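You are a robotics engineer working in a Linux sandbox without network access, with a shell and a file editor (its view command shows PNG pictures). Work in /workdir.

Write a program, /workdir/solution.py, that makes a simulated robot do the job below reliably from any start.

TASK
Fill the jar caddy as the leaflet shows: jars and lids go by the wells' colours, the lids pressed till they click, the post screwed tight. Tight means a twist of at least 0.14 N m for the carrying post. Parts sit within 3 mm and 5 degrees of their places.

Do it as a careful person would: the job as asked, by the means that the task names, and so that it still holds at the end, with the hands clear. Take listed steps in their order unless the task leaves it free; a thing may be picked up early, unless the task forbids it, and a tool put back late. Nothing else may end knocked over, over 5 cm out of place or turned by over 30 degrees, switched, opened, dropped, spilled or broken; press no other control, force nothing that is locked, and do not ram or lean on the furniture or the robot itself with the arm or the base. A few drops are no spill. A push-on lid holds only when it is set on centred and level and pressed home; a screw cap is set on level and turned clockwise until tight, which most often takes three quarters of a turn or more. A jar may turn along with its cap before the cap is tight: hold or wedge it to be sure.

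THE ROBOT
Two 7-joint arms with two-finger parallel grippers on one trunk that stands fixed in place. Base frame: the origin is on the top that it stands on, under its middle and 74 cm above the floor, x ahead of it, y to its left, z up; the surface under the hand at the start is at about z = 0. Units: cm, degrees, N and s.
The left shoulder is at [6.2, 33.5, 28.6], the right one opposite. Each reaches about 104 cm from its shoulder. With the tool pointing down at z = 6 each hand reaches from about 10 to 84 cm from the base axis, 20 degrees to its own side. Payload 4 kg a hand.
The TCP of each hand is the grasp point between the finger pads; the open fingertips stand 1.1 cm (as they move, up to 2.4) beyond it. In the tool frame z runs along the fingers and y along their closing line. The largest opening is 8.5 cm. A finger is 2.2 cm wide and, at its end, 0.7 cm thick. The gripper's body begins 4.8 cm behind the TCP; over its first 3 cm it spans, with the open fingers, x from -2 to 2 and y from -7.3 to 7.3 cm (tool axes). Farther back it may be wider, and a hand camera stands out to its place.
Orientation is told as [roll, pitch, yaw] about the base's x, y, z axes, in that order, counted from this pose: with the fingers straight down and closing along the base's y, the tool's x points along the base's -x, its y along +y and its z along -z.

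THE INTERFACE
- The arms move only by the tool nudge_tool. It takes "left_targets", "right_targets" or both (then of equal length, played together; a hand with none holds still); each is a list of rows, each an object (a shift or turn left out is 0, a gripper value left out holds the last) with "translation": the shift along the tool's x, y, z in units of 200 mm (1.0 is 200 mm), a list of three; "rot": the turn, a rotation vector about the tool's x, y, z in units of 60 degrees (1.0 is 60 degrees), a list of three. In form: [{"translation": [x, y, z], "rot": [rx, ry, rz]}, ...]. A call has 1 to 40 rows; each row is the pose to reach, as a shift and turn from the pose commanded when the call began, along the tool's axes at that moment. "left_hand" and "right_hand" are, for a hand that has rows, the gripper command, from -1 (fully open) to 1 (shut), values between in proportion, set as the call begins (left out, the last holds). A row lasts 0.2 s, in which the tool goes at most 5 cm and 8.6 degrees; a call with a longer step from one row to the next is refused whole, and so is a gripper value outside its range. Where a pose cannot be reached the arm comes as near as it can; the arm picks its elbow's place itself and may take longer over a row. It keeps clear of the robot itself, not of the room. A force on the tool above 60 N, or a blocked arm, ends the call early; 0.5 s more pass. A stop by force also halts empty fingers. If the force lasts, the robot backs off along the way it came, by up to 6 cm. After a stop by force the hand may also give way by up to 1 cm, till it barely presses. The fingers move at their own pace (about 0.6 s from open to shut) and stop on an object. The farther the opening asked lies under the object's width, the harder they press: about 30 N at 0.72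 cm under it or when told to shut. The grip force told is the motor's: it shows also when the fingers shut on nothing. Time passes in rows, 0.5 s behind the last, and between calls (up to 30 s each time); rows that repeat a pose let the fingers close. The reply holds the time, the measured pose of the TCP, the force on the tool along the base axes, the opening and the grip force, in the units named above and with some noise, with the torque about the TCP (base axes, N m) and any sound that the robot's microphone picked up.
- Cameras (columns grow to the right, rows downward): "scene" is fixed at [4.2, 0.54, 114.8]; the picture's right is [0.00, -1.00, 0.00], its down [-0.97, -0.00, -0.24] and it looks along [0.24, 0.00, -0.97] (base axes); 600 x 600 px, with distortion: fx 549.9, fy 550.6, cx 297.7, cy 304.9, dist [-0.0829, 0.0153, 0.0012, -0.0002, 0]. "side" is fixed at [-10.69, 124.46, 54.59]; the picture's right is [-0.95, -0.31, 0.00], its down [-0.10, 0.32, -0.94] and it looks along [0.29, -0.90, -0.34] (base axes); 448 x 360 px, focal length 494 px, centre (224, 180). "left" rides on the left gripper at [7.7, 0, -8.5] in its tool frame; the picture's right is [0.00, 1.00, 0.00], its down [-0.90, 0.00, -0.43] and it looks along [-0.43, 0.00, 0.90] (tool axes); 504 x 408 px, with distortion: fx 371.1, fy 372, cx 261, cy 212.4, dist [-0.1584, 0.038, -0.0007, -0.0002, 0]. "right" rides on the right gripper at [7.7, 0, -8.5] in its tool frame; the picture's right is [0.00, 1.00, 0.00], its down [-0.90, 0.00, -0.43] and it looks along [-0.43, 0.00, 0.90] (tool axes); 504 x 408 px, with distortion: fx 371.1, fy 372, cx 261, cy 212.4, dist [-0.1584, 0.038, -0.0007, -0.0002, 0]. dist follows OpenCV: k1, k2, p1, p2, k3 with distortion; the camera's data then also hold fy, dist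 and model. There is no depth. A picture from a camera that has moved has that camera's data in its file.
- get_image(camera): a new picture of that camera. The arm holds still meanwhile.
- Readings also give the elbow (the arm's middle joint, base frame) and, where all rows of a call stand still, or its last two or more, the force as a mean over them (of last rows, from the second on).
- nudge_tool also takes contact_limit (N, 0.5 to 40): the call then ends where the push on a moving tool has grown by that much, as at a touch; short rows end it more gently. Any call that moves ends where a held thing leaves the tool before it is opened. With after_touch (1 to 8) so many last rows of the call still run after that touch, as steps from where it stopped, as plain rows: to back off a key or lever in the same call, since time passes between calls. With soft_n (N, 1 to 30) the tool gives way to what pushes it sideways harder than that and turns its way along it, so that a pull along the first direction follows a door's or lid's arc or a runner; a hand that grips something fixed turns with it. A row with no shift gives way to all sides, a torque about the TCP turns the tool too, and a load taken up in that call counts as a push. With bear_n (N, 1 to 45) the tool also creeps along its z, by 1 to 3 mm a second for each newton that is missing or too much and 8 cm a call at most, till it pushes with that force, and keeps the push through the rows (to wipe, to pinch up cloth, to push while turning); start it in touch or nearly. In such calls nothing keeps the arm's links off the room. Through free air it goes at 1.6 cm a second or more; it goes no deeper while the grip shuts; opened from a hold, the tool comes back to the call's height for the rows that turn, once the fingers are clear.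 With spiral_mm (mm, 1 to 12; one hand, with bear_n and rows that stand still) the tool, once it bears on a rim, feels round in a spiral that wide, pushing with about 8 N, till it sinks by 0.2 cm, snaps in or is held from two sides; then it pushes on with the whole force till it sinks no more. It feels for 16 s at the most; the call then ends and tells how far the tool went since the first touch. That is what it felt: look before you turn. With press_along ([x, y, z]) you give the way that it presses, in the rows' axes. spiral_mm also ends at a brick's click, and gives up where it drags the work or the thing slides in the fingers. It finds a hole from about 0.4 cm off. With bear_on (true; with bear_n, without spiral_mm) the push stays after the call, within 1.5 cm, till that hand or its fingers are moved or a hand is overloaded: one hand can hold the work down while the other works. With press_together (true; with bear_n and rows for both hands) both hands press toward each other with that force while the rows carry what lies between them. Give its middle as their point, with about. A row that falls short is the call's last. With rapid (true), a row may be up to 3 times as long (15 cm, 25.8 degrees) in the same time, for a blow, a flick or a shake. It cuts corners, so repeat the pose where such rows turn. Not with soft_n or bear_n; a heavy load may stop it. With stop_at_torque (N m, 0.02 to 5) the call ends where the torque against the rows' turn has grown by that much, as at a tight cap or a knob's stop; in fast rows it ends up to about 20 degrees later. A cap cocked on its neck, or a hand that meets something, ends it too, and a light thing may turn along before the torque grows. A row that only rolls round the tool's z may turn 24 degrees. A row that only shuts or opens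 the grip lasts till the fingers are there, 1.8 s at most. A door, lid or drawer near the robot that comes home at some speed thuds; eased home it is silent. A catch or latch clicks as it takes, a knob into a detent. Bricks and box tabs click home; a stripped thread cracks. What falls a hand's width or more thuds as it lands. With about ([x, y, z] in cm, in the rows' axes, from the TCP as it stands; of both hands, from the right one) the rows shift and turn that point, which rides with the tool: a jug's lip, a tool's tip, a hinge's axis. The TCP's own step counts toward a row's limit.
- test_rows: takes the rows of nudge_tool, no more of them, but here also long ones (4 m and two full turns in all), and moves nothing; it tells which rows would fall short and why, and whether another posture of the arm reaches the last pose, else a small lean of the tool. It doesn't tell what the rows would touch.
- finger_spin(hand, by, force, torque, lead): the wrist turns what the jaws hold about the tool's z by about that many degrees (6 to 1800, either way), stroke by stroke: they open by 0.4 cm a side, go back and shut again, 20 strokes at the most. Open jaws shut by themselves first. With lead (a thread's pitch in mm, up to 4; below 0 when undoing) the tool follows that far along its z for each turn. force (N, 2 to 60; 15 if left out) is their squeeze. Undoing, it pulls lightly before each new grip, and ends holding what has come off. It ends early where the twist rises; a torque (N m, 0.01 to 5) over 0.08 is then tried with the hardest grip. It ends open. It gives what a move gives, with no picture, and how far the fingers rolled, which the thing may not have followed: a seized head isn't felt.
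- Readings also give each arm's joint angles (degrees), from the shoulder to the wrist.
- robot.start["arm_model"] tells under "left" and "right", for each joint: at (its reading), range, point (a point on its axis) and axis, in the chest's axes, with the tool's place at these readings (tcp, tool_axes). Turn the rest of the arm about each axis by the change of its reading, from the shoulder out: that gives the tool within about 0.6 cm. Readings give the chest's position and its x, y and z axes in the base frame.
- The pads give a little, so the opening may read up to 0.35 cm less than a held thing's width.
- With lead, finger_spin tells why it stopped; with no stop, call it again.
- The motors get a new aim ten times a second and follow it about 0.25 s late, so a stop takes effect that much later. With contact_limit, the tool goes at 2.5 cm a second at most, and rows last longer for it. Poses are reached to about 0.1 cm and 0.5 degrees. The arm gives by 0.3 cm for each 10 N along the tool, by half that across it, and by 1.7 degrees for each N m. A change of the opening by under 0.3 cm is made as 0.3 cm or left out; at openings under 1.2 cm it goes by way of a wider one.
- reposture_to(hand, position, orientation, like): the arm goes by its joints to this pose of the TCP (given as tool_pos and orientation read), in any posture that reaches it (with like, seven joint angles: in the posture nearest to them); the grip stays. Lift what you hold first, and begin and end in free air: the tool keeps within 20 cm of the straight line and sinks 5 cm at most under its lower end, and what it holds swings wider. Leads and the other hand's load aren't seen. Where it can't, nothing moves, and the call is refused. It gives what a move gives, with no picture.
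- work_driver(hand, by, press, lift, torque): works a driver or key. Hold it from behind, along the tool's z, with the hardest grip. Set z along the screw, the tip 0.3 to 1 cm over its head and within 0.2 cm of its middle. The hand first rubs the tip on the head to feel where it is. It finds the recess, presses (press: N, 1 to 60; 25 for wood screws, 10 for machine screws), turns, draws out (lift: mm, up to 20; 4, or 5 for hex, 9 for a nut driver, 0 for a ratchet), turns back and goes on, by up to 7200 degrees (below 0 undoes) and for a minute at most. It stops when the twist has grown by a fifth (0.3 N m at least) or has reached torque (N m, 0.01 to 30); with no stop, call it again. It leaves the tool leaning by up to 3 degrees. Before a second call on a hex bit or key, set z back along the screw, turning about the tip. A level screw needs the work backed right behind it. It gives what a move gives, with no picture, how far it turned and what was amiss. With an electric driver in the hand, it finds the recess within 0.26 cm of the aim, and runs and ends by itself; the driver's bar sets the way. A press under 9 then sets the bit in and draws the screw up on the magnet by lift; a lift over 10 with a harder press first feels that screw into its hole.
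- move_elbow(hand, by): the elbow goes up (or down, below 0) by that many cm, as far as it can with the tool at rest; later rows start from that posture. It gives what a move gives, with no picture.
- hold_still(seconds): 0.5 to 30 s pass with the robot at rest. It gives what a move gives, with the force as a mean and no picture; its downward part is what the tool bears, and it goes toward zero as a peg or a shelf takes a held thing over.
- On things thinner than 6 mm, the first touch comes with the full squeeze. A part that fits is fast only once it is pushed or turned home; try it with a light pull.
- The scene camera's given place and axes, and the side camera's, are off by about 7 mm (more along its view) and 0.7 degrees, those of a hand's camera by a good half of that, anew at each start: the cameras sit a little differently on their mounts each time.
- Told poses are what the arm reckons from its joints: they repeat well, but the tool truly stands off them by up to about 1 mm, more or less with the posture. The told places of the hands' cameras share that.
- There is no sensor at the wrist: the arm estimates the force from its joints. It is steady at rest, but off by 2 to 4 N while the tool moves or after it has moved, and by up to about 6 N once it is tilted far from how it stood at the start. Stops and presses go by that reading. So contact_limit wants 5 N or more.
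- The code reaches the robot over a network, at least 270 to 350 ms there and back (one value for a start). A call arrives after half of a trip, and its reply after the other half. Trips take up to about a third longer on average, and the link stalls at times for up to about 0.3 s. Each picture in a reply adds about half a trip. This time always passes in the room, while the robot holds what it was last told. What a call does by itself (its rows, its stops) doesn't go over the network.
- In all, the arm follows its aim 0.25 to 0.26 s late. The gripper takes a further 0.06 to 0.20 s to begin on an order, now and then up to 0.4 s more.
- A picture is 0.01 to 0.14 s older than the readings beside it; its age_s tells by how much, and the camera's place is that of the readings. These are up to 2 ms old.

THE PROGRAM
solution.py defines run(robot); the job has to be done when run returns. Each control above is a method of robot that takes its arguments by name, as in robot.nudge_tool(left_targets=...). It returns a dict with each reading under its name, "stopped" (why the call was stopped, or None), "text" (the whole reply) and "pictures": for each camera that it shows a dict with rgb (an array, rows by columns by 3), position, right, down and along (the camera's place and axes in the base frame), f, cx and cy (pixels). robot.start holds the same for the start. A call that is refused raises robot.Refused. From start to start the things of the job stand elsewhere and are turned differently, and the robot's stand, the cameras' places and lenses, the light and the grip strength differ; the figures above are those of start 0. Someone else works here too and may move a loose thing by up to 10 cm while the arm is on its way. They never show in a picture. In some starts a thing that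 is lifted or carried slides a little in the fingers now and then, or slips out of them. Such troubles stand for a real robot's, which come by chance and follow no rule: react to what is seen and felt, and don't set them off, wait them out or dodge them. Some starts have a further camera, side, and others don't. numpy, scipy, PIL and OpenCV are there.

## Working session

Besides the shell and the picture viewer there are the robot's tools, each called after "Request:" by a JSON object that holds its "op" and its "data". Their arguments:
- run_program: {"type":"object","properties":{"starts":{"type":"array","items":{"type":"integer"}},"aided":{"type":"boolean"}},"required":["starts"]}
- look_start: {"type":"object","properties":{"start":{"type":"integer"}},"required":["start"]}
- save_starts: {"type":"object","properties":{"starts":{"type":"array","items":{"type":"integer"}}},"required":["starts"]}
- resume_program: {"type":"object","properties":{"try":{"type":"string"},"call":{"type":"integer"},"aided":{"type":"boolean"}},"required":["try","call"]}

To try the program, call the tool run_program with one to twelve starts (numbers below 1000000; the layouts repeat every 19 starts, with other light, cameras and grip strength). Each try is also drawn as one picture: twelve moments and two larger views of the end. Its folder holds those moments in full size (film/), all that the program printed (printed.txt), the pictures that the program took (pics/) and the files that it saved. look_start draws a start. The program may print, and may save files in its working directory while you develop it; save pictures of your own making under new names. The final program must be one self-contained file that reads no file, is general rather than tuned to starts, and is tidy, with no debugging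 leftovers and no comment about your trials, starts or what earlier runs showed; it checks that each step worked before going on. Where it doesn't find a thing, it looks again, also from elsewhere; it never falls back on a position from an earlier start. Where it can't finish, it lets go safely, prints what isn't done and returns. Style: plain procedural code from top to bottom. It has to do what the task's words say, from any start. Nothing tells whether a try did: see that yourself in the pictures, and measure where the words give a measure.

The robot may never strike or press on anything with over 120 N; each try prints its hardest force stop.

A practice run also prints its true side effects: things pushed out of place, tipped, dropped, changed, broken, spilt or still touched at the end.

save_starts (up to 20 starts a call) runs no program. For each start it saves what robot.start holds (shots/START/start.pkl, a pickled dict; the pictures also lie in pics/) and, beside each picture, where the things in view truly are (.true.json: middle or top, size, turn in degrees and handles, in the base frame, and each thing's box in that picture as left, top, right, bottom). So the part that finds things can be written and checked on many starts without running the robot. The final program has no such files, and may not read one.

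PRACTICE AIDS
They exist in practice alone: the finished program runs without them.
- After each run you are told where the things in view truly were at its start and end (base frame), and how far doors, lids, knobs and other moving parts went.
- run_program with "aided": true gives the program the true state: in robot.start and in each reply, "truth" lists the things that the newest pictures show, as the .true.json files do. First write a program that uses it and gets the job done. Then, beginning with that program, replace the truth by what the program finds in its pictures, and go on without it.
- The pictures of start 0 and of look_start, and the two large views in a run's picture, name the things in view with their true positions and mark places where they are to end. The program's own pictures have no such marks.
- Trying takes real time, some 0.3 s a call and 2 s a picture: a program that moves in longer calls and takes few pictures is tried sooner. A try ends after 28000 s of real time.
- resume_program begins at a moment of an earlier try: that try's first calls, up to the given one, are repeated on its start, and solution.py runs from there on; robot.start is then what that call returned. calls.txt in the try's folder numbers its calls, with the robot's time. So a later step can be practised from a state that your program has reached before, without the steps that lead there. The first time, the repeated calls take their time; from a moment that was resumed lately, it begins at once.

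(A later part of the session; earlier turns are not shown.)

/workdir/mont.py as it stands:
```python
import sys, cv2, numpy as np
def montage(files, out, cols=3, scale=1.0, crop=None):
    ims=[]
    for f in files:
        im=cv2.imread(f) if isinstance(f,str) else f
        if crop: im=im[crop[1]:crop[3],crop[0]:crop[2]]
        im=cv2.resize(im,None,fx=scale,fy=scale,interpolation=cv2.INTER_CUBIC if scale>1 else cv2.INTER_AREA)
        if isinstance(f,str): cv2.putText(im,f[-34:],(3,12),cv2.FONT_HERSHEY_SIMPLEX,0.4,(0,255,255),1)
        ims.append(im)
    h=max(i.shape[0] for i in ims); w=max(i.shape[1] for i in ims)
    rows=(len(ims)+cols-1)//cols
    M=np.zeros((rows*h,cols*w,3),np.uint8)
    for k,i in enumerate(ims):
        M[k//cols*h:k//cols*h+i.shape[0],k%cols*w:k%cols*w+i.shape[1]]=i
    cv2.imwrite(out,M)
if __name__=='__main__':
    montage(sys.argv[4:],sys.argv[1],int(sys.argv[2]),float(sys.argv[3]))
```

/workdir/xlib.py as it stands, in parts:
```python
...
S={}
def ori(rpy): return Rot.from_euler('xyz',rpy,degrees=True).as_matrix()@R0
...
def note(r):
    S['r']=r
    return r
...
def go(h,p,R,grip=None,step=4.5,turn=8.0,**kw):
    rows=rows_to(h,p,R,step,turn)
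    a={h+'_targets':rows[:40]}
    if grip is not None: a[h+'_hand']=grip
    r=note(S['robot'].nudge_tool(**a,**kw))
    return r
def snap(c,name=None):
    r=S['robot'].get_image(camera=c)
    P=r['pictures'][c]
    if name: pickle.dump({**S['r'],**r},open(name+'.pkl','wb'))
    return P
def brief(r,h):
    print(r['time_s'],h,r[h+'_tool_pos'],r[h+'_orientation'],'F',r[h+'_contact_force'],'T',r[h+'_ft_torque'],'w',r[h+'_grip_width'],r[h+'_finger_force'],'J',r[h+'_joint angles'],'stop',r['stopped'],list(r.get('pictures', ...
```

View /workdir/v/m.png

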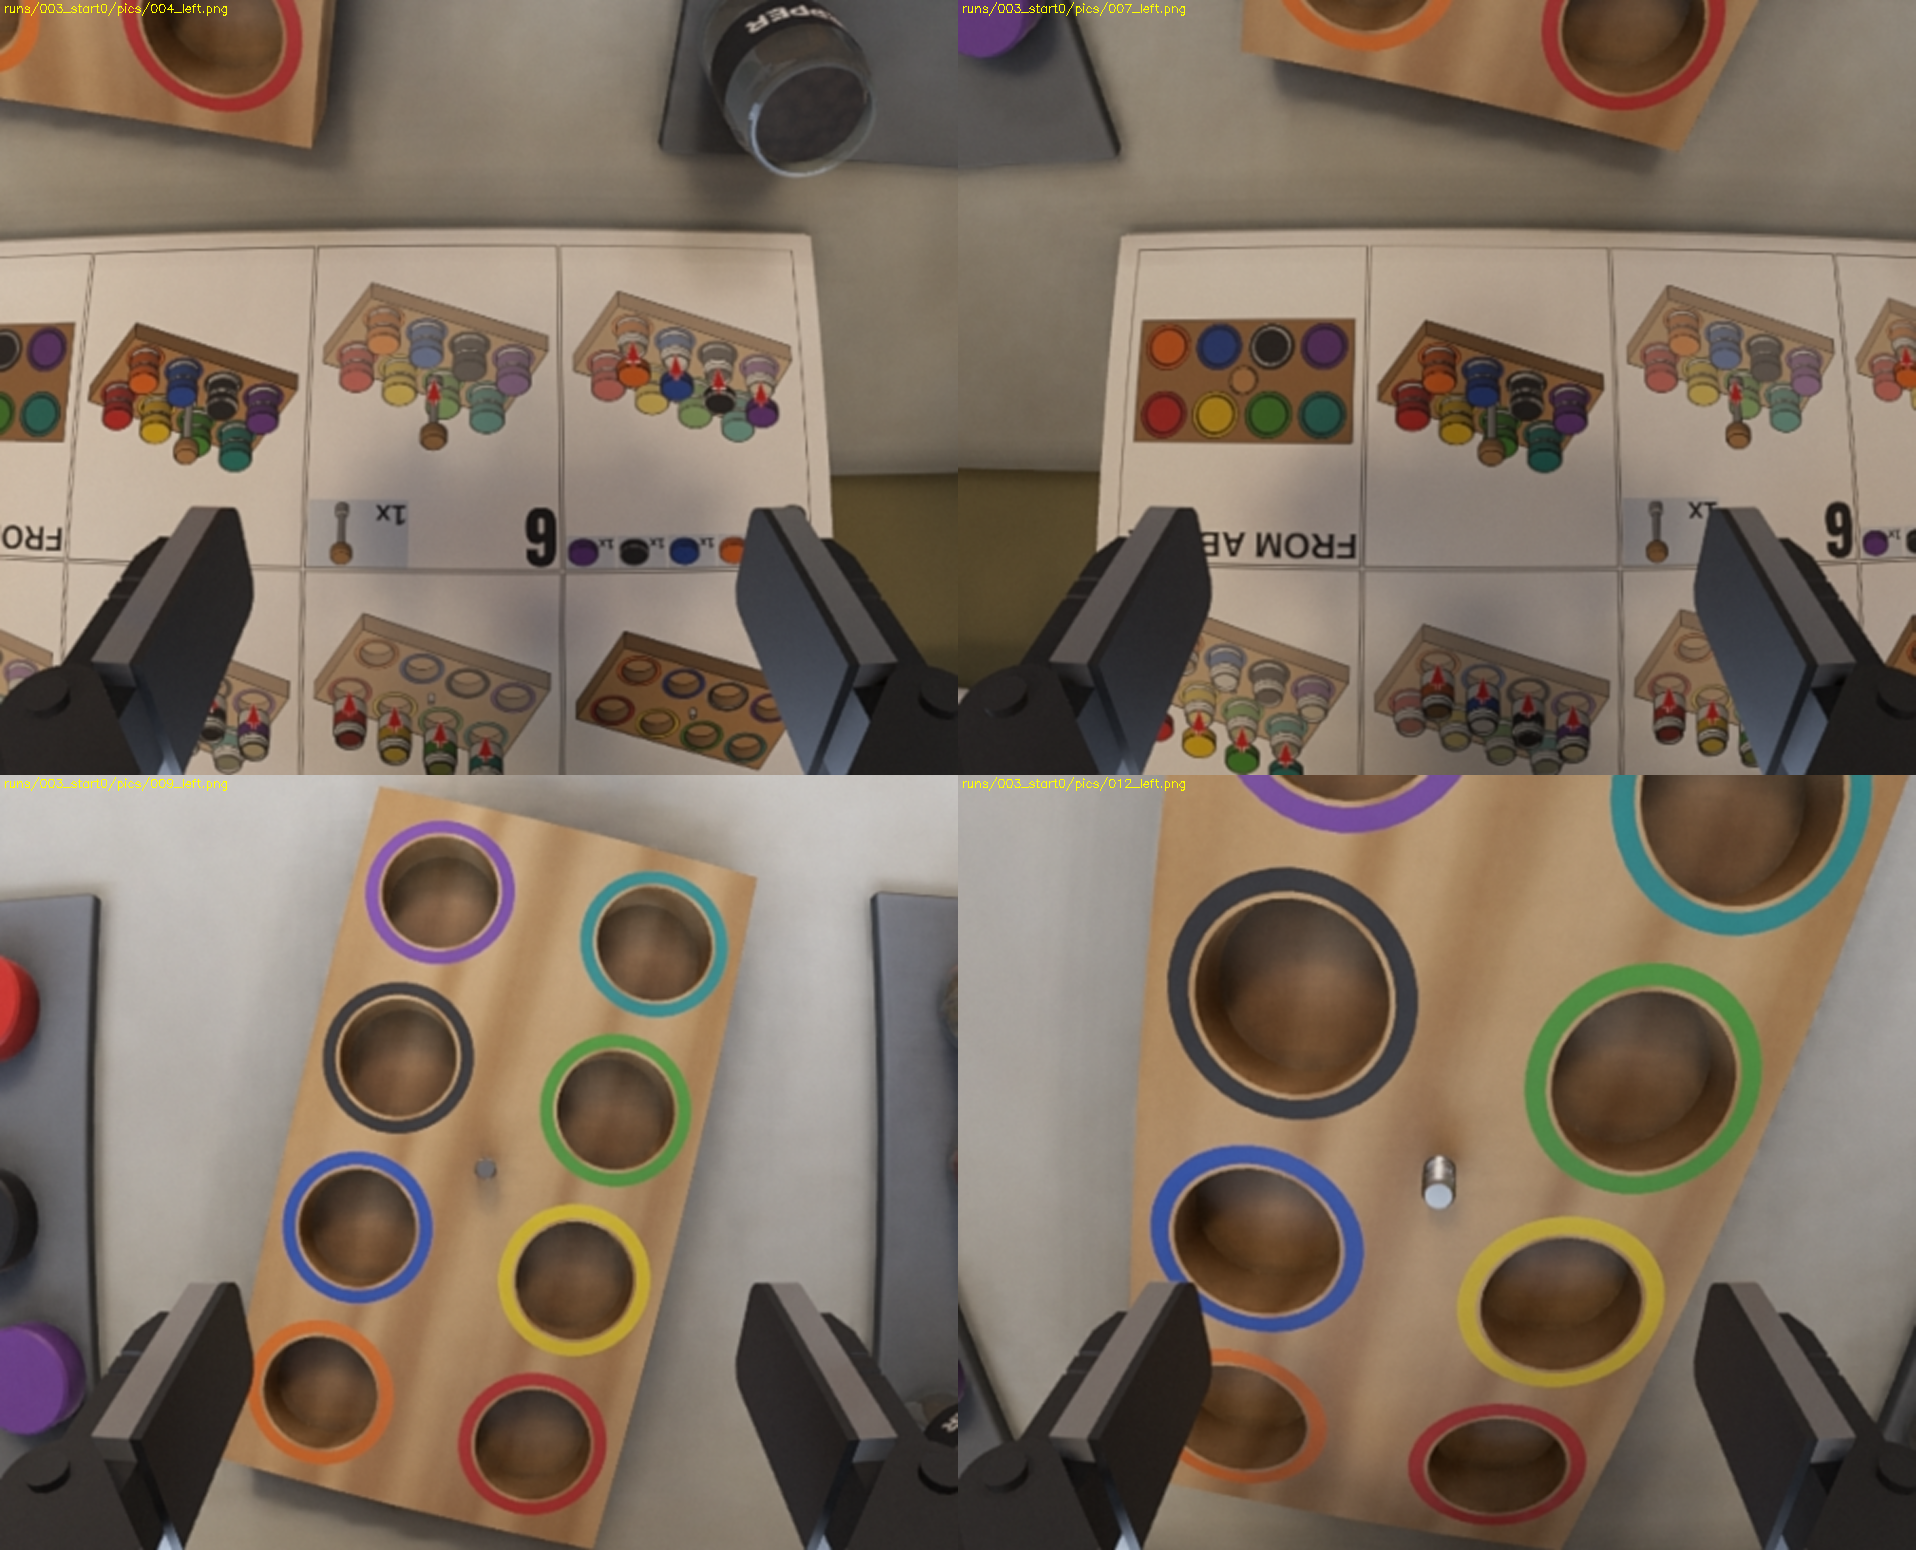

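View /workdir/v/m2.png

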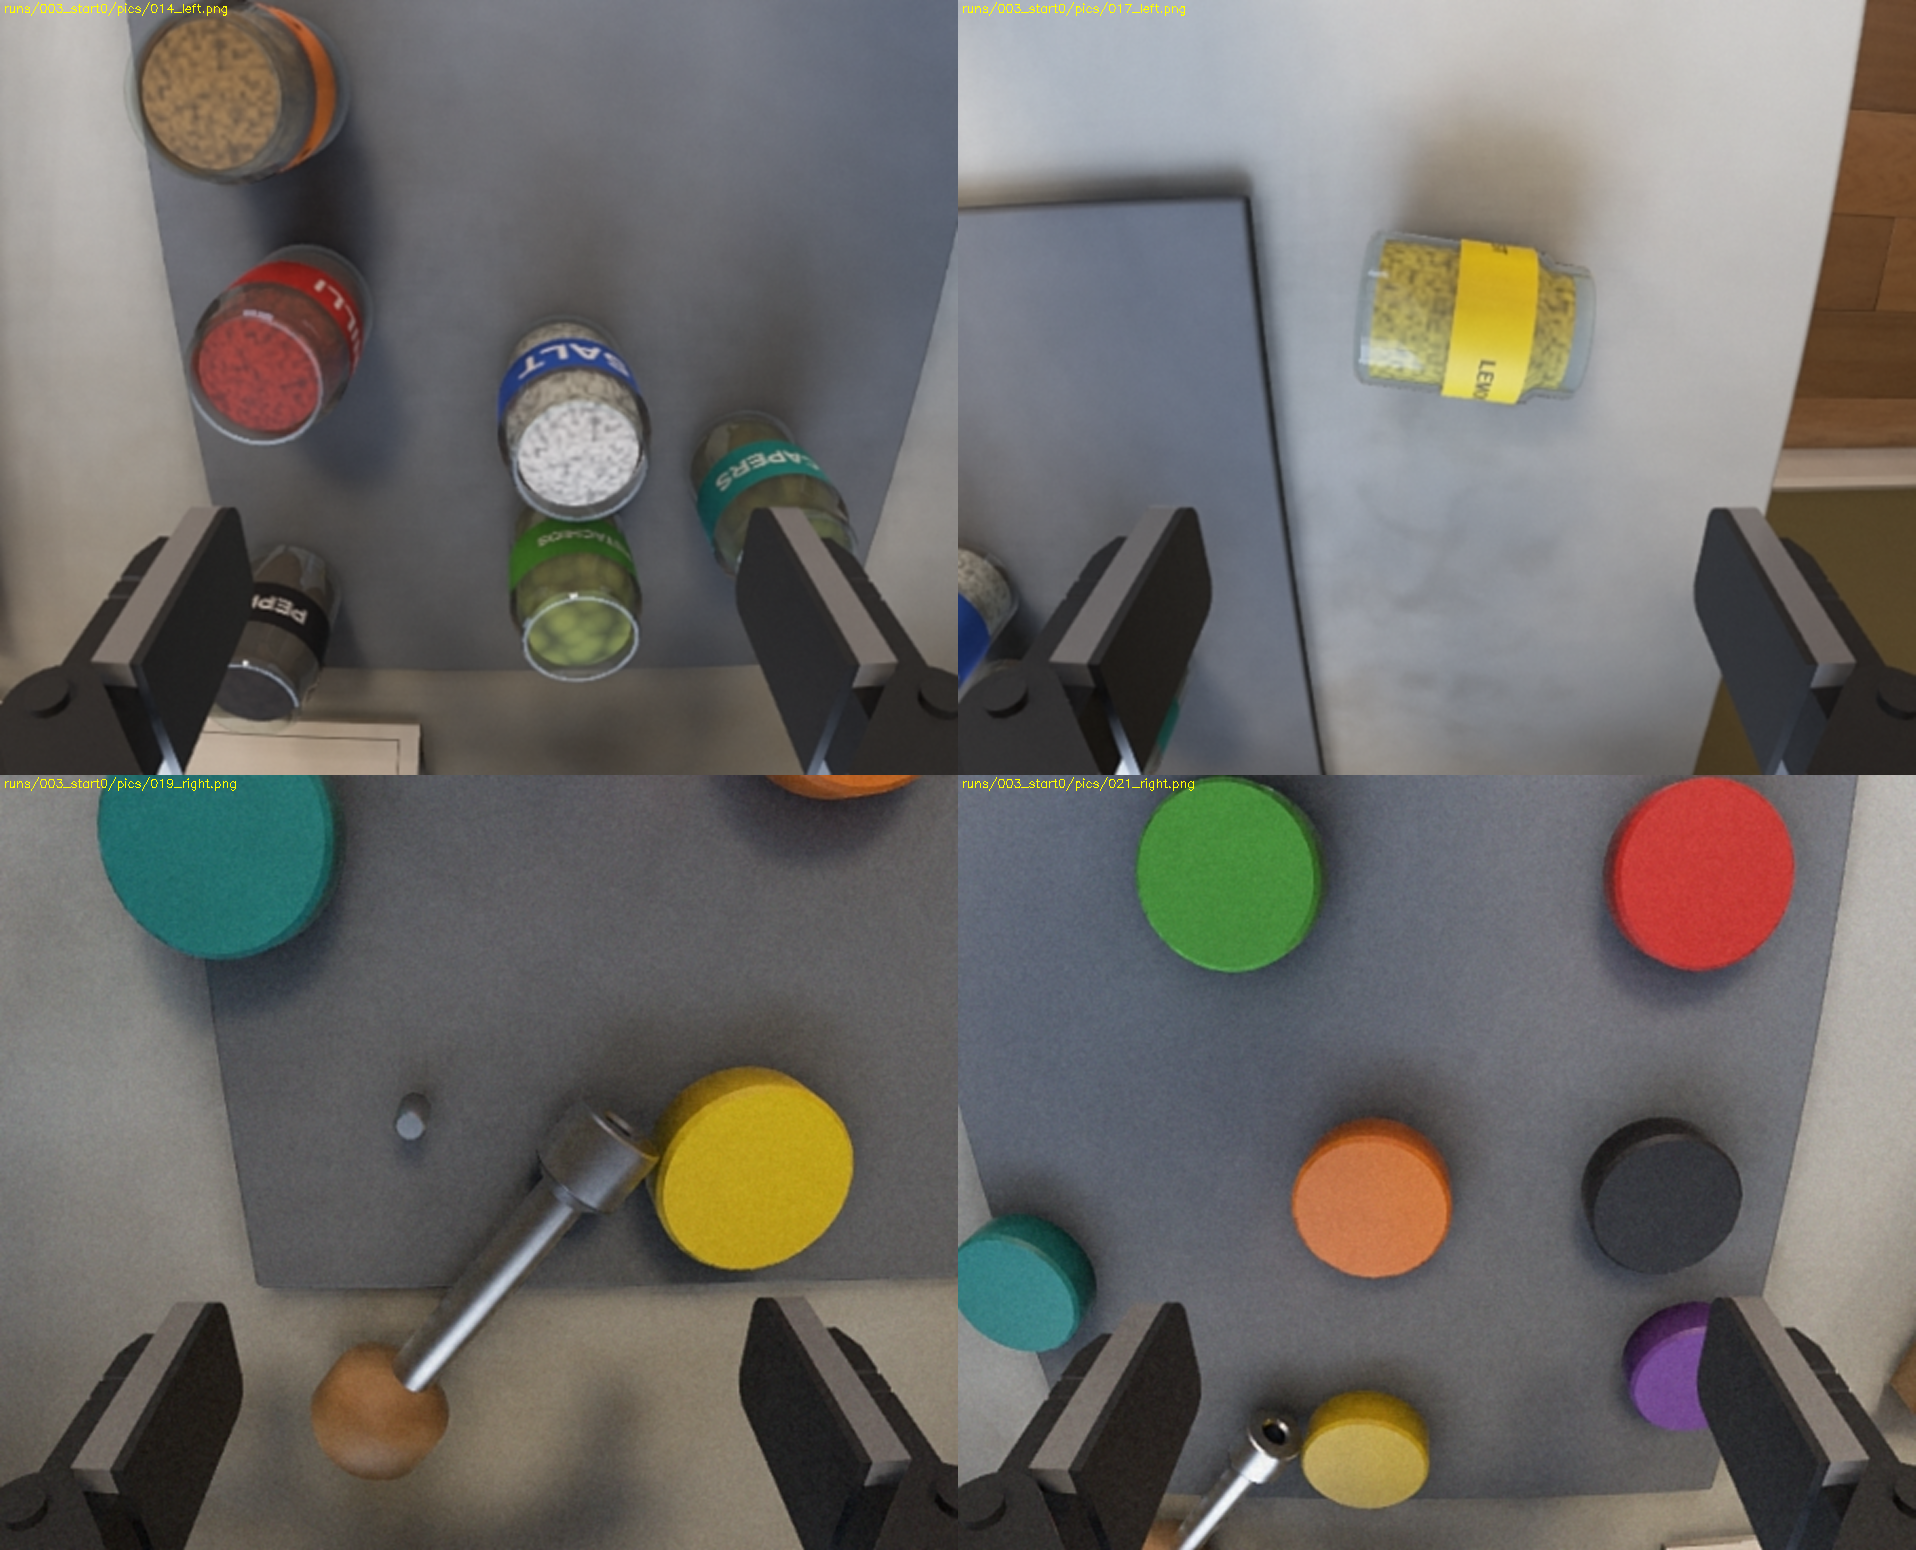

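```bash
cd /workdir; python3 - <<'E'
import pickle, numpy as np
from mont import *
np.set_printoptions(precision=2,suppress=True,linewidth=200)
for i in range(19):
    d=pickle.load(open(f'shots/{i}/start.pkl','rb'))
    P=d['pictures']
    print(i,d['left_tool_pos'],d['left_orientation'],d['left_joint angles'],d['right_tool_pos'],d['right_orientation'],d['right_joint angles'],d['arm_model']['left']['point'][0],d['chest position'],P['scene']['position'],P['scene']['f'],P['left']['f'],P['left']['dist'][:2],P['left']['rgb'].shape, P['right']['f'])
montage([f'shots/{i}/pics/000_side.png' for i in [0,1,3,4,6,9,10,12,13,14,16,18]],'v/m.png',4,1.1)
E
```

```text
0 [36.63, 8.57, 33.12] [0.0, 0.0, 0.0] [24.7, 12.3, -17.3, 88.7, 3.7, 79.6, 137.7] [45.44, -29.85, 32.32] [0.0, 0.0, 0.0] [-45.4, 34.7, -85.5, 88.3, 34.6, 88.8, 140.1] [6.0, 33.0, -12.83] [0.01, -0.0, 28.58] [  4.2    0.54 114.8 ] 549.9 371.1 [-0.16  0.04] (408, 504, 3) 371.1
1 [47.88, 25.81, 25.47] [0.0, 0.0, 0.0] [-22.6, 25.5, -47.2, 92.7, 19.6, 70.4, 151.5] [44.23, -12.55, 33.49] [0.0, 0.0, 0.1] [3.0, 20.7, -36.7, 80.2, 12.3, 83.1, 140.6] [6.0, 33.0, -12.83] [0.01, 0.0, 28.58] [  5.23  13.45 113.88] 529.0 371.1 [-0.16  0.04] (408, 504, 3) 371.1
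2 [55.15, 44.14, 26.59] [0.0, -0.1, 0.0] [14.4, 33.2, 47.6, 77.7, -24.3, 79.4, -147.1] [43.78, -13.88, 26.55] [0.1, 0.1, 0.0] [0.3, 22.2, -37.2, 91.8, 13.8, 70.8, 139.9] [6.0, 33.0, -12.83] [-0.0, 0.01, 28.59] [ -0.7   -4.98 114.7 ] 535.9 371.1 [-0.16  0.04] (408, 504, 3) 371.1
3 [43.02, 16.27, 26.09] [0.0, 0.0, 0.1] [-3.3, 20.0, -37.4, 95.5, 12.9, 68.8, 142.9] [49.48, -22.59, 30.56] [0.0, -0.1, 0.0] [-25.2, 33.1, -66.4, 81.7, 30.2, 84.5, 139.5] [6.0, 33.0, -12.83] [0.01, 0.0, 28.59] [-22.85  -0.02 138.37] 714.1 371.1 [-0.16  0.04] (408, 504, 3) 371.1
4 [42.14, 18.35, 26.64] [0.0, 0.0, 0.0] [-9.0, 18.1, -40.7, 97.5, 12.5, 69.0, 145.2] [42.7, -17.09, 34.82] [0.0, 0.0, 0.0] [-10.0, 17.1, -45.5, 84.0, 12.1, 83.9, 144.5] [6.0, 33.0, -12.83] [0.01, -0.01, 28.57] [-12.93  19.64 110.61] 645.6 371.1 [-0.16  0.04] (408, 504, 3) 371.1
5 [40.9, 21.02, 31.8] [0.0, 0.0, 0.0] [-31.7, 20.2, -68.7, 93.5, 19.1, 79.5, 140.6] [43.48, -14.94, 27.78] [0.0, 0.0, 0.1] [-2.7, 20.8, -39.4, 91.6, 13.7, 72.4, 141.0] [6.0, 33.0, -12.83] [-0.0, 0.0, 28.59] [  9.32   1.51 118.57] 562.9 371.1 [-0.16  0.04] (408, 504, 3) 371.1
6 [43.35, 15.31, 34.43] [0.0, 0.0, 0.1] [-3.3, 18.1, -39.9, 82.4, 11.6, 83.7, 143.5] [47.98, -25.66, 30.71] [0.0, -0.2, 0.0] [-33.5, 33.1, -73.3, 85.4, 31.9, 84.7, 140.0] [6.0, 33.0, -12.83] [-0.0, 0.0, 28.58] [-29.32  -3.44 147.52] 727.5 371.1 [-0.16  0.04] (408, 504, 3) 371.1
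7 [41.05, 20.63, 32.56] [0.2, 0.1, 0.1] [-34.5, 28.5, -83.0, 91.8, 28.4, 85.3, 129.8] [48.59, -24.45, 25.23] [0.0, 0.0, 0.0] [-26.5, 31.6, -59.7, 91.1, 28.2, 73.7, 142.4] [6.0, 33.0, -12.83] [0.02, -0.0, 28.59] [  0.09  -4.34 111.51] 543.2 371.1 [-0.16  0.04] (408, 504, 3) 371.1
8 [44.37, 11.97, 30.27] [0.0, 0.0, 0.0] [7.3, 21.2, -30.9, 84.3, 11.0, 77.5, 141.1] [45.32, -30.03, 29.33] [0.0, -0.1, 0.0] [-45.8, 38.7, -87.9, 92.8, 38.8, 86.4, 135.7] [6.0, 33.0, -12.83] [0.01, 0.01, 28.57] [ -5.63   1.02 111.37] 561.9 371.1 [-0.16  0.04] (408, 504, 3) 371.1
9 [54.21, -3.98, 34.54] [0.0, 0.0, 0.0] [38.3, 45.9, 3.6, 30.0, -2.7, 104.1, 143.5] [46.62, -50.84, 34.8] [-0.1, -0.1, 0.0] [9.0, 21.8, 50.0, 78.5, -16.6, 87.1, -140.2] [6.0, 33.0, -12.83] [0.01, -0.0, 28.59] [ -9.65   7.88 109.74] 581.5 371.1 [-0.16  0.04] (408, 504, 3) 371.1
10 [41.55, 35.08, 31.21] [0.0, -0.1, 0.1] [118.1, -44.8, 72.6, 99.5, 42.6, 95.2, 132.8] [45.41, -7.4, 33.82] [0.1, -0.1, 0.0] [13.2, 25.0, -32.2, 72.5, 13.1, 85.9, 136.2] [6.0, 33.0, -12.83] [0.01, -0.02, 28.58] [  6.62 -13.55 108.54] 564.9 371.1 [-0.16  0.04] (408, 504, 3) 371.1
11 [43.76, 32.21, 28.85] [0.0, -0.1, 0.0] [-51.7, 34.9, -86.2, 96.3, 35.2, 82.6, 141.2] [37.49, -3.61, 27.58] [0.0, -0.3, 0.0] [37.9, 18.5, -6.9, 90.2, 2.5, 71.3, 134.8] [6.0, 33.0, -12.83] [-0.01, -0.01, 28.59] [ -2.02  21.61 109.03] 563.5 371.1 [-0.16  0.04] (408, 504, 3) 371.1
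12 [41.52, 47.04, 26.68] [0.0, -0.1, 0.0] [8.1, 13.7, 37.5, 101.0, -9.0, 68.2, -148.1] [37.6, 1.5, 27.01] [0.0, 0.0, 0.0] [47.3, 23.4, -0.1, 83.6, 0.0, 72.9, 132.6] [6.0, 33.0, -12.83] [0.01, 0.01, 28.59] [ -0.49   6.77 109.66] 576.1 371.1 [-0.16  0.04] (408, 504, 3) 371.1
13 [45.0, 9.57, 28.14] [0.0, -0.1, 0.0] [11.0, 24.2, -30.0, 84.0, 12.3, 75.0, 138.0] [43.9, -39.52, 31.26] [0.0, 0.0, 0.1] [38.9, 16.5, 64.3, 94.8, -15.1, 78.3, -152.4] [6.0, 33.0, -12.83] [-0.01, -0.01, 28.57] [ -4.21  15.82 112.68] 554.4 371.1 [-0.16  0.04] (408, 504, 3) 371.1
14 [43.21, 44.91, 34.03] [0.0, 0.0, 0.1] [11.0, 11.8, 36.4, 89.0, -7.1, 81.5, -154.2] [37.6, -0.36, 26.33] [0.0, 0.0, 0.1] [43.9, 22.1, -2.7, 87.1, 1.1, 70.8, 133.3] [6.0, 33.0, -12.83] [0.01, -0.01, 28.6] [ 56.16 -12.68 105.98] 622.6 371.1 [-0.16  0.04] (408, 504, 3) 371.1
15 [54.33, 1.16, 28.89] [0.0, 0.0, 0.1] [25.8, 40.2, -17.6, 53.2, 11.3, 87.9, 140.2] [50.44, -52.19, 26.06] [0.0, 0.0, 0.0] [0.7, 28.7, 38.9, 82.5, -18.2, 75.1, -140.6] [6.0, 33.0, -12.83] [0.01, 0.01, 28.58] [  5.33  -1.59 110.14] 617.4 371.1 [-0.16  0.04] (408, 504, 3) 371.1
16 [54.18, 4.29, 31.47] [0.0, 0.0, 0.0] [23.2, 37.0, -16.8, 54.1, 10.0, 90.0, 143.3] [47.87, -53.19, 28.52] [0.0, 0.0, 0.1] [-2.0, 24.5, 36.5, 83.3, -14.7, 77.0, -140.6] [6.0, 33.0, -12.83] [-0.0, 0.01, 28.58] [ -0.49  -0.45 115.13] 625.3 371.1 [-0.16  0.04] (408, 504, 3) 371.1
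17 [46.31, 28.5, 29.8] [0.0, -0.1, 0.1] [-37.2, 26.4, -65.3, 90.4, 24.4, 78.8, 149.4] [45.67, -5.41, 24.91] [0.0, -0.1, 0.0] [21.1, 28.1, -21.5, 82.6, 10.5, 71.3, 136.3] [6.0, 33.0, -12.83] [-0.01, -0.0, 28.58] [  0.15  -6.82 113.54] 579.0 371.1 [-0.16  0.04] (408, 504, 3) 371.1
18 [49.11, 40.56, 35.27] [0.0, -0.2, 0.2] [31.4, 25.1, 66.1, 79.2, -22.9, 89.9, -147.8] [45.13, -8.5, 29.7] [0.0, -0.1, 0.3] [12.7, 24.5, -29.6, 80.6, 12.2, 78.0, 137.6] [6.0, 33.0, -12.83] [0.02, 0.01, 28.58] [ -2.07 -15.46 111.21] 528.7 371.1 [-0.16  0.04] (408, 504, 3) 371.1
```

View /workdir/v/m.png

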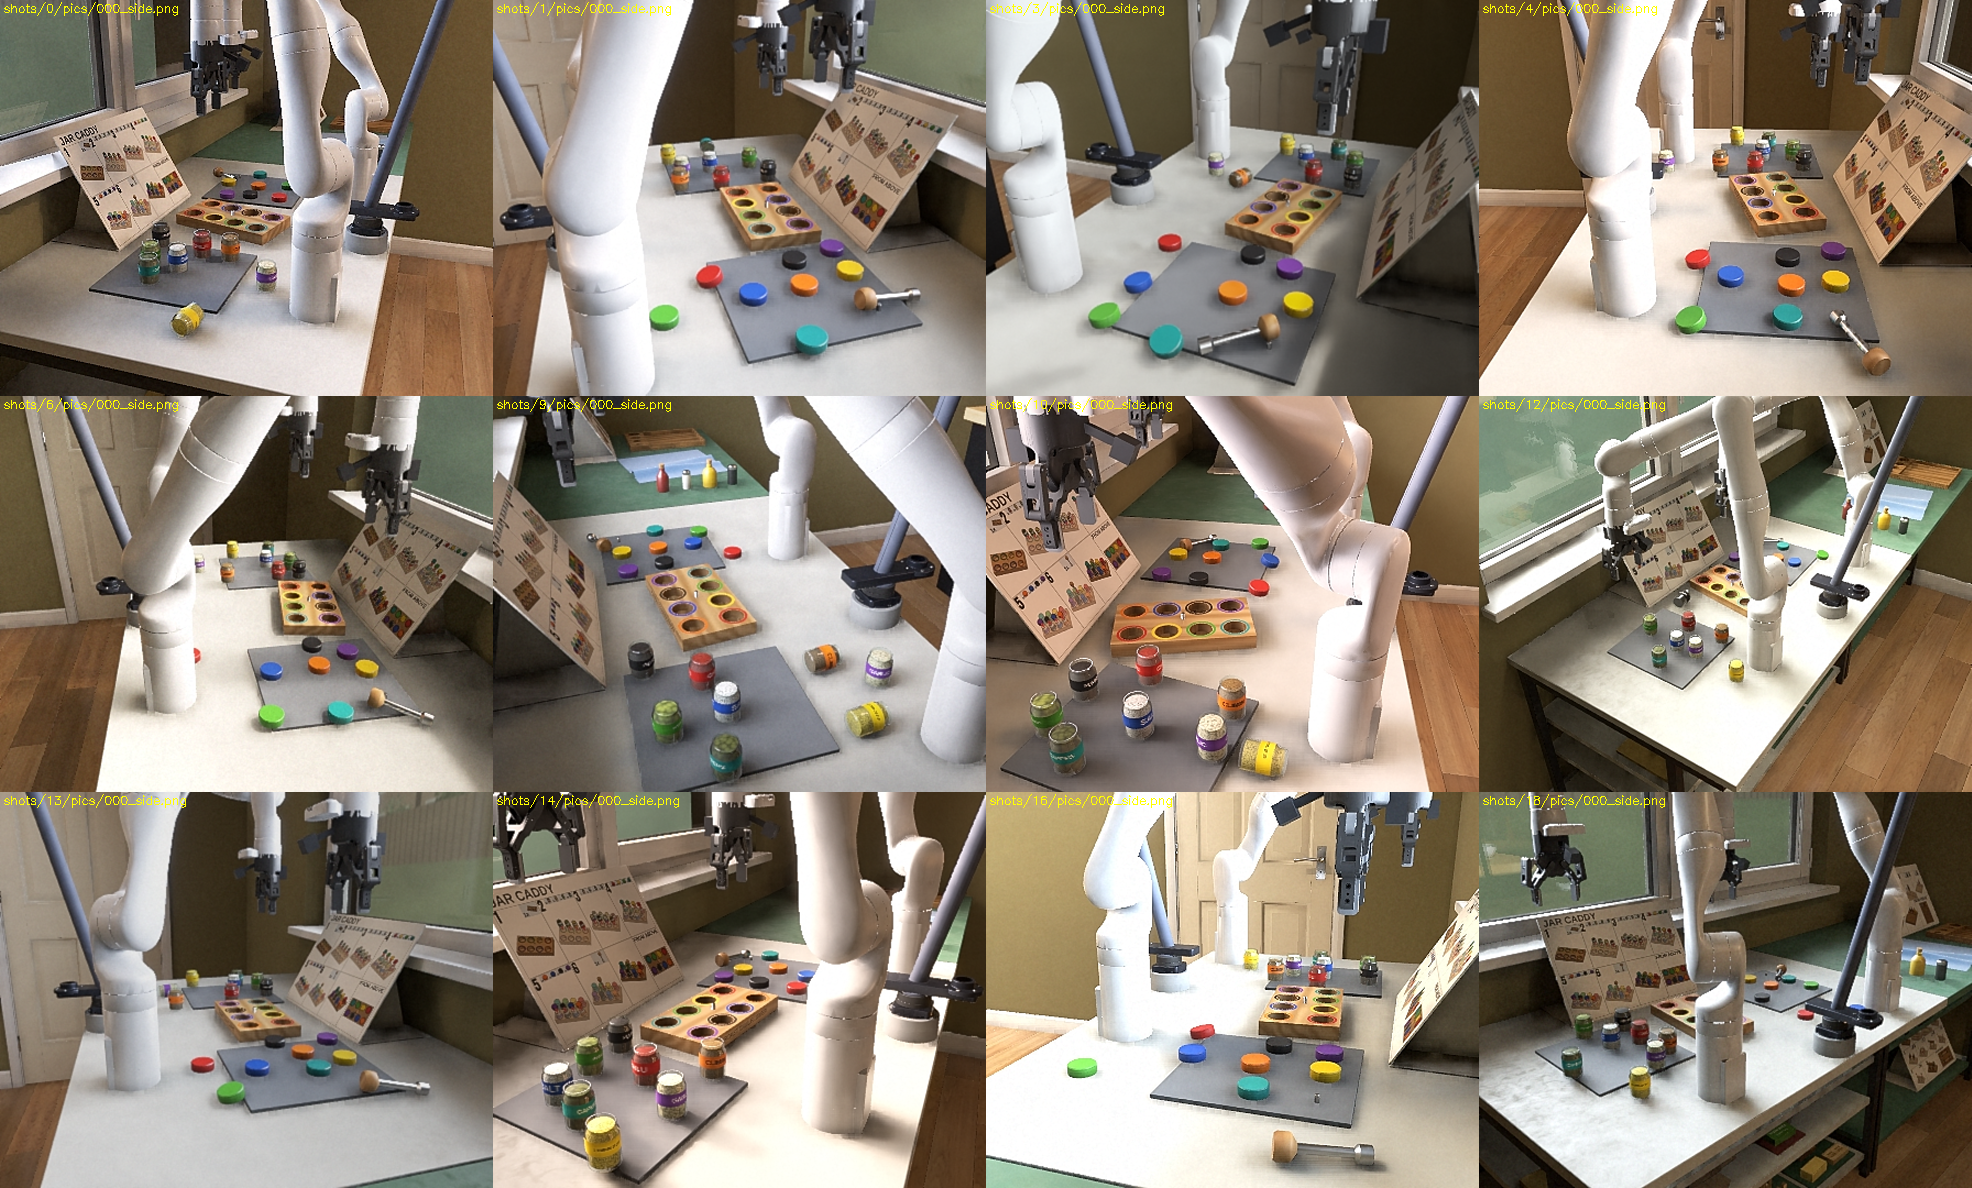

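```bash
cd /workdir; cat >> xlib.py <<'E'
CAM=np.array([7.7,0,-8.5]); CAL=np.array([-0.4315,0,0.9021])
def RR(yaw,tilt=0,roll=0):
    return Rot.from_euler('z',yaw,degrees=True).as_matrix()@ori([roll,tilt,0])
def aim(h,pt,dist,yaw,tilt,roll=0):
    R=RR(yaw,tilt,roll); c=np.array(pt,float)-R@CAL*dist
    return go(h,c-R@CAM,R)
E
cat xlib.py > solution.py; cat >> solution.py <<'E'
def run(robot):
    S['robot']=robot; note(robot.start)
    go('right',[40,-45,32],RR(0))
    k=0
    r=go('left',[53,-2,34],RR(0,-8)); brief(r,'left'); snap('left','leaf')
    for d,y,t in [(30,0,25),(30,-80,25),(24,-160,10),(22,-80,-5),(22,0,-5),(22,45,0),(18,0,20)]:
        r=aim('left',[35,-2,3],d,y,t); brief(r,'left'); snap('left','cl%d'%k); k+=1
    r=go('left',[35,20,25],RR(0)); 
    r=aim('left',[28,18.7,4],16,45,-25); brief(r,'left'); snap('left','jar0')
    r=go('left',[35,30,25],RR(0)); 
    r=aim('left',[26.2,46.5,2],17,0,25); brief(r,'left'); snap('left','jar1')
    r=go('left',[40,40,30],RR(0)); 
    k=0
    for d,y,t in [(30,0,25),(30,80,25),(24,150,10),(22,80,-5),(22,0,-5),(22,-45,0),(18,0,20)]:
        r=aim('right',[35,-2,3],d,y,t); brief(r,'right'); snap('right','cr%d'%k); k+=1
    go('right',[40,-30,20],RR(0))
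    r=aim('right',[50,-39,1.5],18,0,25); brief(r,'right'); snap('right','post0')
    r=aim('right',[50,-39,1.5],18,50,25); brief(r,'right'); snap('right','post1')
    r=aim('right',[50,-39,1.5],16,50,-10); brief(r,'right'); snap('right','post2')
    go('right',[40,-30,30],RR(50))
    r=aim('right',[40,10,30],36,90,-64.4); brief(r,'right')
    for i,(y,g) in enumerate([(0,-1),(-90,-1),(-90,0),(-90,0.75),(-90,1)]):
        r=go('left',[40,10,22],RR(y),grip=g); r=go('left',[40,10,22],RR(y),step=0.01);brief(r,'left'); snap('right','gr%d'%i); snap('left','gl%d'%i)
E
```

```text
(no output)
```

Request:
{"op": "run_program", "data": {"starts": [0]}}

```text
start 0: the program ran to its end; ended at 98 s after 67 calls; force stops 0; side effects: none; picture: runs/004_start0/film.png
truly, at the start (base frame, cm): jar caddy middle [34.9, -2.3, 2.3], turned -14.0 degrees; caper jar middle [40.4, 33.8, 3.8], turned 103.0 degrees; pistachio jar middle [43.2, 27.6, 3.8], turned -102.0 degrees; lemon zest jar middle [26.2, 46.5, 2.1], turned -8.0 degrees; chilli jar middle [34.7, 19.0, 3.8], turned -171.0 degrees; garlic jar middle [17.0, 27.5, 3.0], turned 83.0 degrees; pepper jar middle [46.2, 16.8, 3.8], turned -90.0 degrees; salt jar middle [37.0, 27.2, 3.8], turned -90.0 degrees; cumin jar middle [28.0, 18.7, 3.8], turned -90.0 degrees; teal lid middle [40.1, -44.1, 1.6], turned -22.0 degrees; green lid middle [28.0, -35.3, 1.6], turned -71.0 degrees; yellow lid middle [47.3, -33.0, 1.6], turned -115.0 degrees; red lid middle [28.0, -23.7, 1.6], turned 90.0 degrees; purple lid middle [43.6, -21.7, 1.6], turned 108.0 degrees; black lid middle [37.0, -23.7, 1.6], turned 90.0 degrees; blue lid middle [15.9, -30.3, 0.8], turned -5.0 degrees
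truly, at the end (base frame, cm): jar caddy middle [34.9, -2.3, 2.3], turned -14.0 degrees; caper jar middle [40.4, 33.8, 3.8], turned 103.0 degrees; pistachio jar middle [43.2, 27.6, 3.8], turned -102.0 degrees; lemon zest jar middle [26.2, 46.5, 2.1], turned -8.0 degrees; chilli jar middle [34.7, 19.0, 3.8], turned -171.0 degrees; garlic jar middle [17.0, 27.5, 3.0], turned 83.0 degrees; pepper jar middle [46.2, 16.8, 3.8], turned -90.0 degrees; salt jar middle [37.0, 27.2, 3.8], turned -90.0 degrees; cumin jar middle [29.8, 28.0, 3.8], turned -93.0 degrees; teal lid middle [40.1, -44.1, 1.6], turned -22.0 degrees; green lid middle [28.0, -35.3, 1.6], turned -71.0 degrees; yellow lid middle [47.3, -33.0, 1.6], turned -115.0 degrees; red lid middle [28.0, -23.7, 1.6], turned 90.0 degrees; purple lid middle [43.6, -21.7, 1.6], turned 108.0 degrees; black lid middle [37.0, -23.7, 1.6], turned 90.0 degrees; blue lid middle [15.9, -30.3, 0.8], turned -5.0 degrees
5.8, 73.4, 24.6, 91.8, 114.5] stop None []
43.9 right [35.52, 1.18, 21.87] [0.1, 25.4, 80.0] F [0.0, -0.5, 2.6] T [0.44, 0.01, -0.13] w 8.51 0.1 J [27.8, 59.1, -72.5, 67.7, 50.4, 112.5, 169.4] stop None []
45.7 right [35.37, 0.08, 20.2] [1.6, 20.8, 100.8] F [-0.1, -0.3, 2.9] T [0.34, 0.1, -0.03] w 8.51 0.1 J [22.8, 68.1, -93.3, 79.8, 65.6, 117.4, 175.0] stop None []
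47.9 right [34.46, -4.72, 14.22] [0.0, -5.0, 80.0] F [-0.7, 0.0, 1.7] T [0.01, -0.07, 0.09] w 8.51 0.0 J [-3.4, 70.8, -101.0, 111.7, 70.6, 88.3, 149.3] stop None []
51.2 right [32.33, -1.94, 14.2] [0.0, -5.0, -0.2] F [0.5, -0.1, 0.7] T [0.06, 0.07, -0.1] w 8.51 0.2 J [6.0, 57.1, -86.1, 109.8, 64.3, 78.1, 67.9] stop None []
53.7 right [33.67, -0.73, 14.24] [-0.3, -0.1, -44.9] F [0.3, 0.5, 1.6] T [-0.06, 0.15, -0.22] w 8.51 0.1 J [6.5, 53.6, -77.9, 103.0, 55.4, 72.9, 35.1] stop None []
56.3 right [37.58, -1.95, 10.34] [0.5, 20.2, 0.2] F [-0.3, 0.5, 2.0] T [0.14, -0.03, -0.01] w 8.51 0.0 J [0.8, 74.8, -86.3, 86.4, 54.4, 88.3, 94.5] stop None []
62.3 right [53.16, -38.94, 8.59] [0.5, 24.9, 0.4] F [-0.9, 0.0, 2.1] T [0.09, -0.23, -0.03] w 8.51 0.0 J [-32.7, 76.3, -77.6, 66.9, 58.8, 105.3, 147.3] stop None []
64.9 right [52.16, -36.6, 8.54] [0.0, 25.2, 49.6] F [-1.1, -0.9, 2.5] T [0.33, -0.35, -0.09] w 8.51 0.0 J [-26.1, 77.8, -83.9, 81.1, 75.0, 111.1, 175.4] stop None []
67.2 right [49.74, -39.21, 7.43] [-0.1, -10.1, 50.3] F [0.7, 0.9, -0.1] T [-0.05, 0.14, 0.03] w 8.51 0.0 J [-55.2, 89.0, -104.7, 109.4, 85.0, 93.5, 175.4] stop None []
72.7 right [40.04, -15.04, 33.29] [0.2, -64.5, 89.8] F [1.2, 1.5, 1.5] T [-0.29, 0.15, 0.13] w 8.51 0.0 J [-21.4, 107.7, -168.6, 116.1, 71.3, 102.6, 175.5] stop None []
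79.6 left [40.05, 9.97, 21.95] [-0.1, 0.1, -0.2] F [1.3, 1.6, 0.8] T [-0.38, 0.22, 0.08] w 8.51 0.1 J [-12.7, 48.7, -86.9, 98.7, 49.0, 81.8, 98.3] stop None []
85.3 left [39.97, 10.0, 21.99] [0.2, 0.1, -89.8] F [-0.6, 2.4, 0.8] T [-0.32, -0.11, 0.3] w 8.51 0.0 J [-10.0, 63.8, -104.3, 99.1, 61.8, 98.8, 175.2] stop None []
89.5 left [40.05, 10.01, 22.02] [-0.3, 0.1, -89.8] F [-0.4, 1.7, 1.9] T [-0.34, -0.14, 0.09] w 4.28 0.0 J [-10.0, 64.0, -104.3, 98.6, 61.6, 99.0, 175.6] stop None []
93.2 left [39.98, 10.0, 22.0] [-0.2, -0.2, -90.3] F [1.9, 1.3, 1.6] T [-0.34, 0.23, 0.27] w 1.08 0.1 J [-10.0, 64.7, -105.2, 98.9, 62.0, 99.5, 175.6] stop None []
97.3 left [39.89, 9.92, 22.0] [0.1, 0.2, -89.9] F [-0.2, 2.0, 2.0] T [-0.25, -0.1, 0.01] w 0.0 24.0 J [-9.6, 64.3, -104.8, 99.0, 62.1, 99.4, 174.9] stop None []
```

```bash
cd /workdir; cat > dl.py <<'E'
import pickle, numpy as np, cv2
np.set_printoptions(precision=3,suppress=True,linewidth=200)
def load(run,name):
    d=pickle.load(open(f'runs/{run}/{name}.pkl','rb')); c=list(d['pictures'])[0]; P=d['pictures'][c]; P['cam']=c; P['r']=d
    return P
def bgr(P): return np.ascontiguousarray(P['rgb'][:,:,::-1])
E
python3 - <<'E'
from dl import *; from mont import *
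R='004_start0'
montage([bgr(load(R,'leaf'))[::-1,::-1].copy()]+[bgr(load(R,n)) for n in ['jar0','jar1','post0','post1','post2']],'v/m.png',3,1.3)
montage([bgr(load(R,n)) for n in ['gr0','gr1','gr2','gr4','gl2','gl3']],'v/m2.png',3,1.3)
E
head -30 runs/004_start0/printed.txt | cut -c1-250
```

```text
4.2 left [53.03, -2.01, 33.98] [-0.1, -7.8, 0.1] F [-0.9, 0.3, 1.6] T [-0.14, 0.06, 0.13] w 8.51 0.1 J [32.3, 35.5, -15.4, 52.4, 14.2, 87.3, 135.5] stop None []
6.6 left [38.05, -2.0, 22.01] [0.1, 24.7, -0.1] F [2.4, 2.3, 0.3] T [-0.34, 0.11, 0.21] w 8.51 0.0 J [27.3, 42.4, -21.0, 68.2, -3.2, 89.1, 135.3] stop None []
9.8 left [35.67, -5.04, 22.04] [-0.2, 25.0, -80.2] F [-0.2, 2.6, 0.2] T [-0.45, -0.12, 0.15] w 8.51 0.1 J [35.2, 57.6, -61.9, 58.7, 46.3, 111.3, 175.5] stop None []
11.7 left [35.36, -4.36, 20.98] [-1.4, 22.3, -93.9] F [-1.0, 2.5, 1.2] T [-0.34, -0.1, 0.16] w 8.51 0.1 J [30.0, 66.2, -85.7, 67.3, 63.3, 117.4, 175.2] stop None []
13.8 left [34.47, 0.82, 14.14] [0.1, -5.1, -79.9] F [1.5, 2.2, -0.2] T [-0.34, 0.14, 0.16] w 8.51 0.1 J [1.5, 66.2, -94.1, 106.9, 68.7, 82.4, 151.0] stop None []
17.1 left [32.28, -2.05, 14.16] [0.0, -4.9, 0.0] F [0.4, 3.2, -0.2] T [-0.47, 0.04, 0.24] w 8.51 0.1 J [12.7, 54.0, -78.6, 103.9, 61.1, 74.3, 71.1] stop None []
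19.5 left [33.64, -3.33, 14.34] [0.4, -0.2, 44.9] F [0.7, 3.0, 0.3] T [-0.44, 0.09, 0.1] w 8.51 0.0 J [14.2, 51.2, -70.1, 96.7, 50.9, 70.7, 38.4] stop None []
22.1 left [37.66, -1.96, 10.3] [-0.6, 19.9, -0.4] F [1.1, 1.2, 0.5] T [-0.2, -0.06, 0.2] w 8.51 0.1 J [6.5, 72.4, -81.1, 81.0, 51.3, 85.9, 96.9] stop None []
27.1 left [26.77, 17.6, 9.78] [0.2, -25.1, 45.1] F [-0.5, 3.3, 2.9] T [-0.53, 0.11, 0.04] w 8.51 0.0 J [31.8, 30.7, -43.8, 135.6, 57.0, 53.4, 13.1] stop None []
33.0 left [29.38, 46.62, 8.19] [0.5, 24.9, 0.4] F [1.7, 1.4, 1.6] T [0.02, 0.06, 0.15] w 8.51 0.1 J [-64.9, 75.2, -88.2, 115.2, 58.7, 98.8, 130.3] stop None []
39.7 right [38.08, -2.15, 22.18] [0.3, 25.0, 0.0] F [-0.9, 0.1, 1.4] T [0.11, -0.22, -0.12] w 8.51 0.0 J [4.8, 53.2, -65.8, 73.4, 24.6, 91.8, 114.5] stop None []
43.9 right [35.52, 1.18, 21.87] [0.1, 25.4, 80.0] F [0.0, -0.5, 2.6] T [0.44, 0.01, -0.13] w 8.51 0.1 J [27.8, 59.1, -72.5, 67.7, 50.4, 112.5, 169.4] stop None []
45.7 right [35.37, 0.08, 20.2] [1.6, 20.8, 100.8] F [-0.1, -0.3, 2.9] T [0.34, 0.1, -0.03] w 8.51 0.1 J [22.8, 68.1, -93.3, 79.8, 65.6, 117.4, 175.0] stop None []
47.9 right [34.46, -4.72, 14.22] [0.0, -5.0, 80.0] F [-0.7, 0.0, 1.7] T [0.01, -0.07, 0.09] w 8.51 0.0 J [-3.4, 70.8, -101.0, 111.7, 70.6, 88.3, 149.3] stop None []
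51.2 right [32.33, -1.94, 14.2] [0.0, -5.0, -0.2] F [0.5, -0.1, 0.7] T [0.06, 0.07, -0.1] w 8.51 0.2 J [6.0, 57.1, -86.1, 109.8, 64.3, 78.1, 67.9] stop None []
53.7 right [33.67, -0.73, 14.24] [-0.3, -0.1, -44.9] F [0.3, 0.5, 1.6] T [-0.06, 0.15, -0.22] w 8.51 0.1 J [6.5, 53.6, -77.9, 103.0, 55.4, 72.9, 35.1] stop None []
56.3 right [37.58, -1.95, 10.34] [0.5, 20.2, 0.2] F [-0.3, 0.5, 2.0] T [0.14, -0.03, -0.01] w 8.51 0.0 J [0.8, 74.8, -86.3, 86.4, 54.4, 88.3, 94.5] stop None []
62.3 right [53.16, -38.94, 8.59] [0.5, 24.9, 0.4] F [-0.9, 0.0, 2.1] T [0.09, -0.23, -0.03] w 8.51 0.0 J [-32.7, 76.3, -77.6, 66.9, 58.8, 105.3, 147.3] stop None []
64.9 right [52.16, -36.6, 8.54] [0.0, 25.2, 49.6] F [-1.1, -0.9, 2.5] T [0.33, -0.35, -0.09] w 8.51 0.0 J [-26.1, 77.8, -83.9, 81.1, 75.0, 111.1, 175.4] stop None []
67.2 right [49.74, -39.21, 7.43] [-0.1, -10.1, 50.3] F [0.7, 0.9, -0.1] T [-0.05, 0.14, 0.03] w 8.51 0.0 J [-55.2, 89.0, -104.7, 109.4, 85.0, 93.5, 175.4] stop None []
72.7 right [40.04, -15.04, 33.29] [0.2, -64.5, 89.8] F [1.2, 1.5, 1.5] T [-0.29, 0.15, 0.13] w 8.51 0.0 J [-21.4, 107.7, -168.6, 116.1, 71.3, 102.6, 175.5] stop None []
79.6 left [40.05, 9.97, 21.95] [-0.1, 0.1, -0.2] F [1.3, 1.6, 0.8] T [-0.38, 0.22, 0.08] w 8.51 0.1 J [-12.7, 48.7, -86.9, 98.7, 49.0, 81.8, 98.3] stop None []
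85.3 left [39.97, 10.0, 21.99] [0.2, 0.1, -89.8] F [-0.6, 2.4, 0.8] T [-0.32, -0.11, 0.3] w 8.51 0.0 J [-10.0, 63.8, -104.3, 99.1, 61.8, 98.8, 175.2] stop None []
89.5 left [40.05, 10.01, 22.02] [-0.3, 0.1, -89.8] F [-0.4, 1.7, 1.9] T [-0.34, -0.14, 0.09] w 4.28 0.0 J [-10.0, 64.0, -104.3, 98.6, 61.6, 99.0, 175.6] stop None []
93.2 left [39.98, 10.0, 22.0] [-0.2, -0.2, -90.3] F [1.9, 1.3, 1.6] T [-0.34, 0.23, 0.27] w 1.08 0.1 J [-10.0, 64.7, -105.2, 98.9, 62.0, 99.5, 175.6] stop None []
97.3 left [39.89, 9.92, 22.0] [0.1, 0.2, -89.9] F [-0.2, 2.0, 2.0] T [-0.25, -0.1, 0.01] w 0.0 24.0 J [-9.6, 64.3, -104.8, 99.0, 62.1, 99.4, 174.9] stop None []
```

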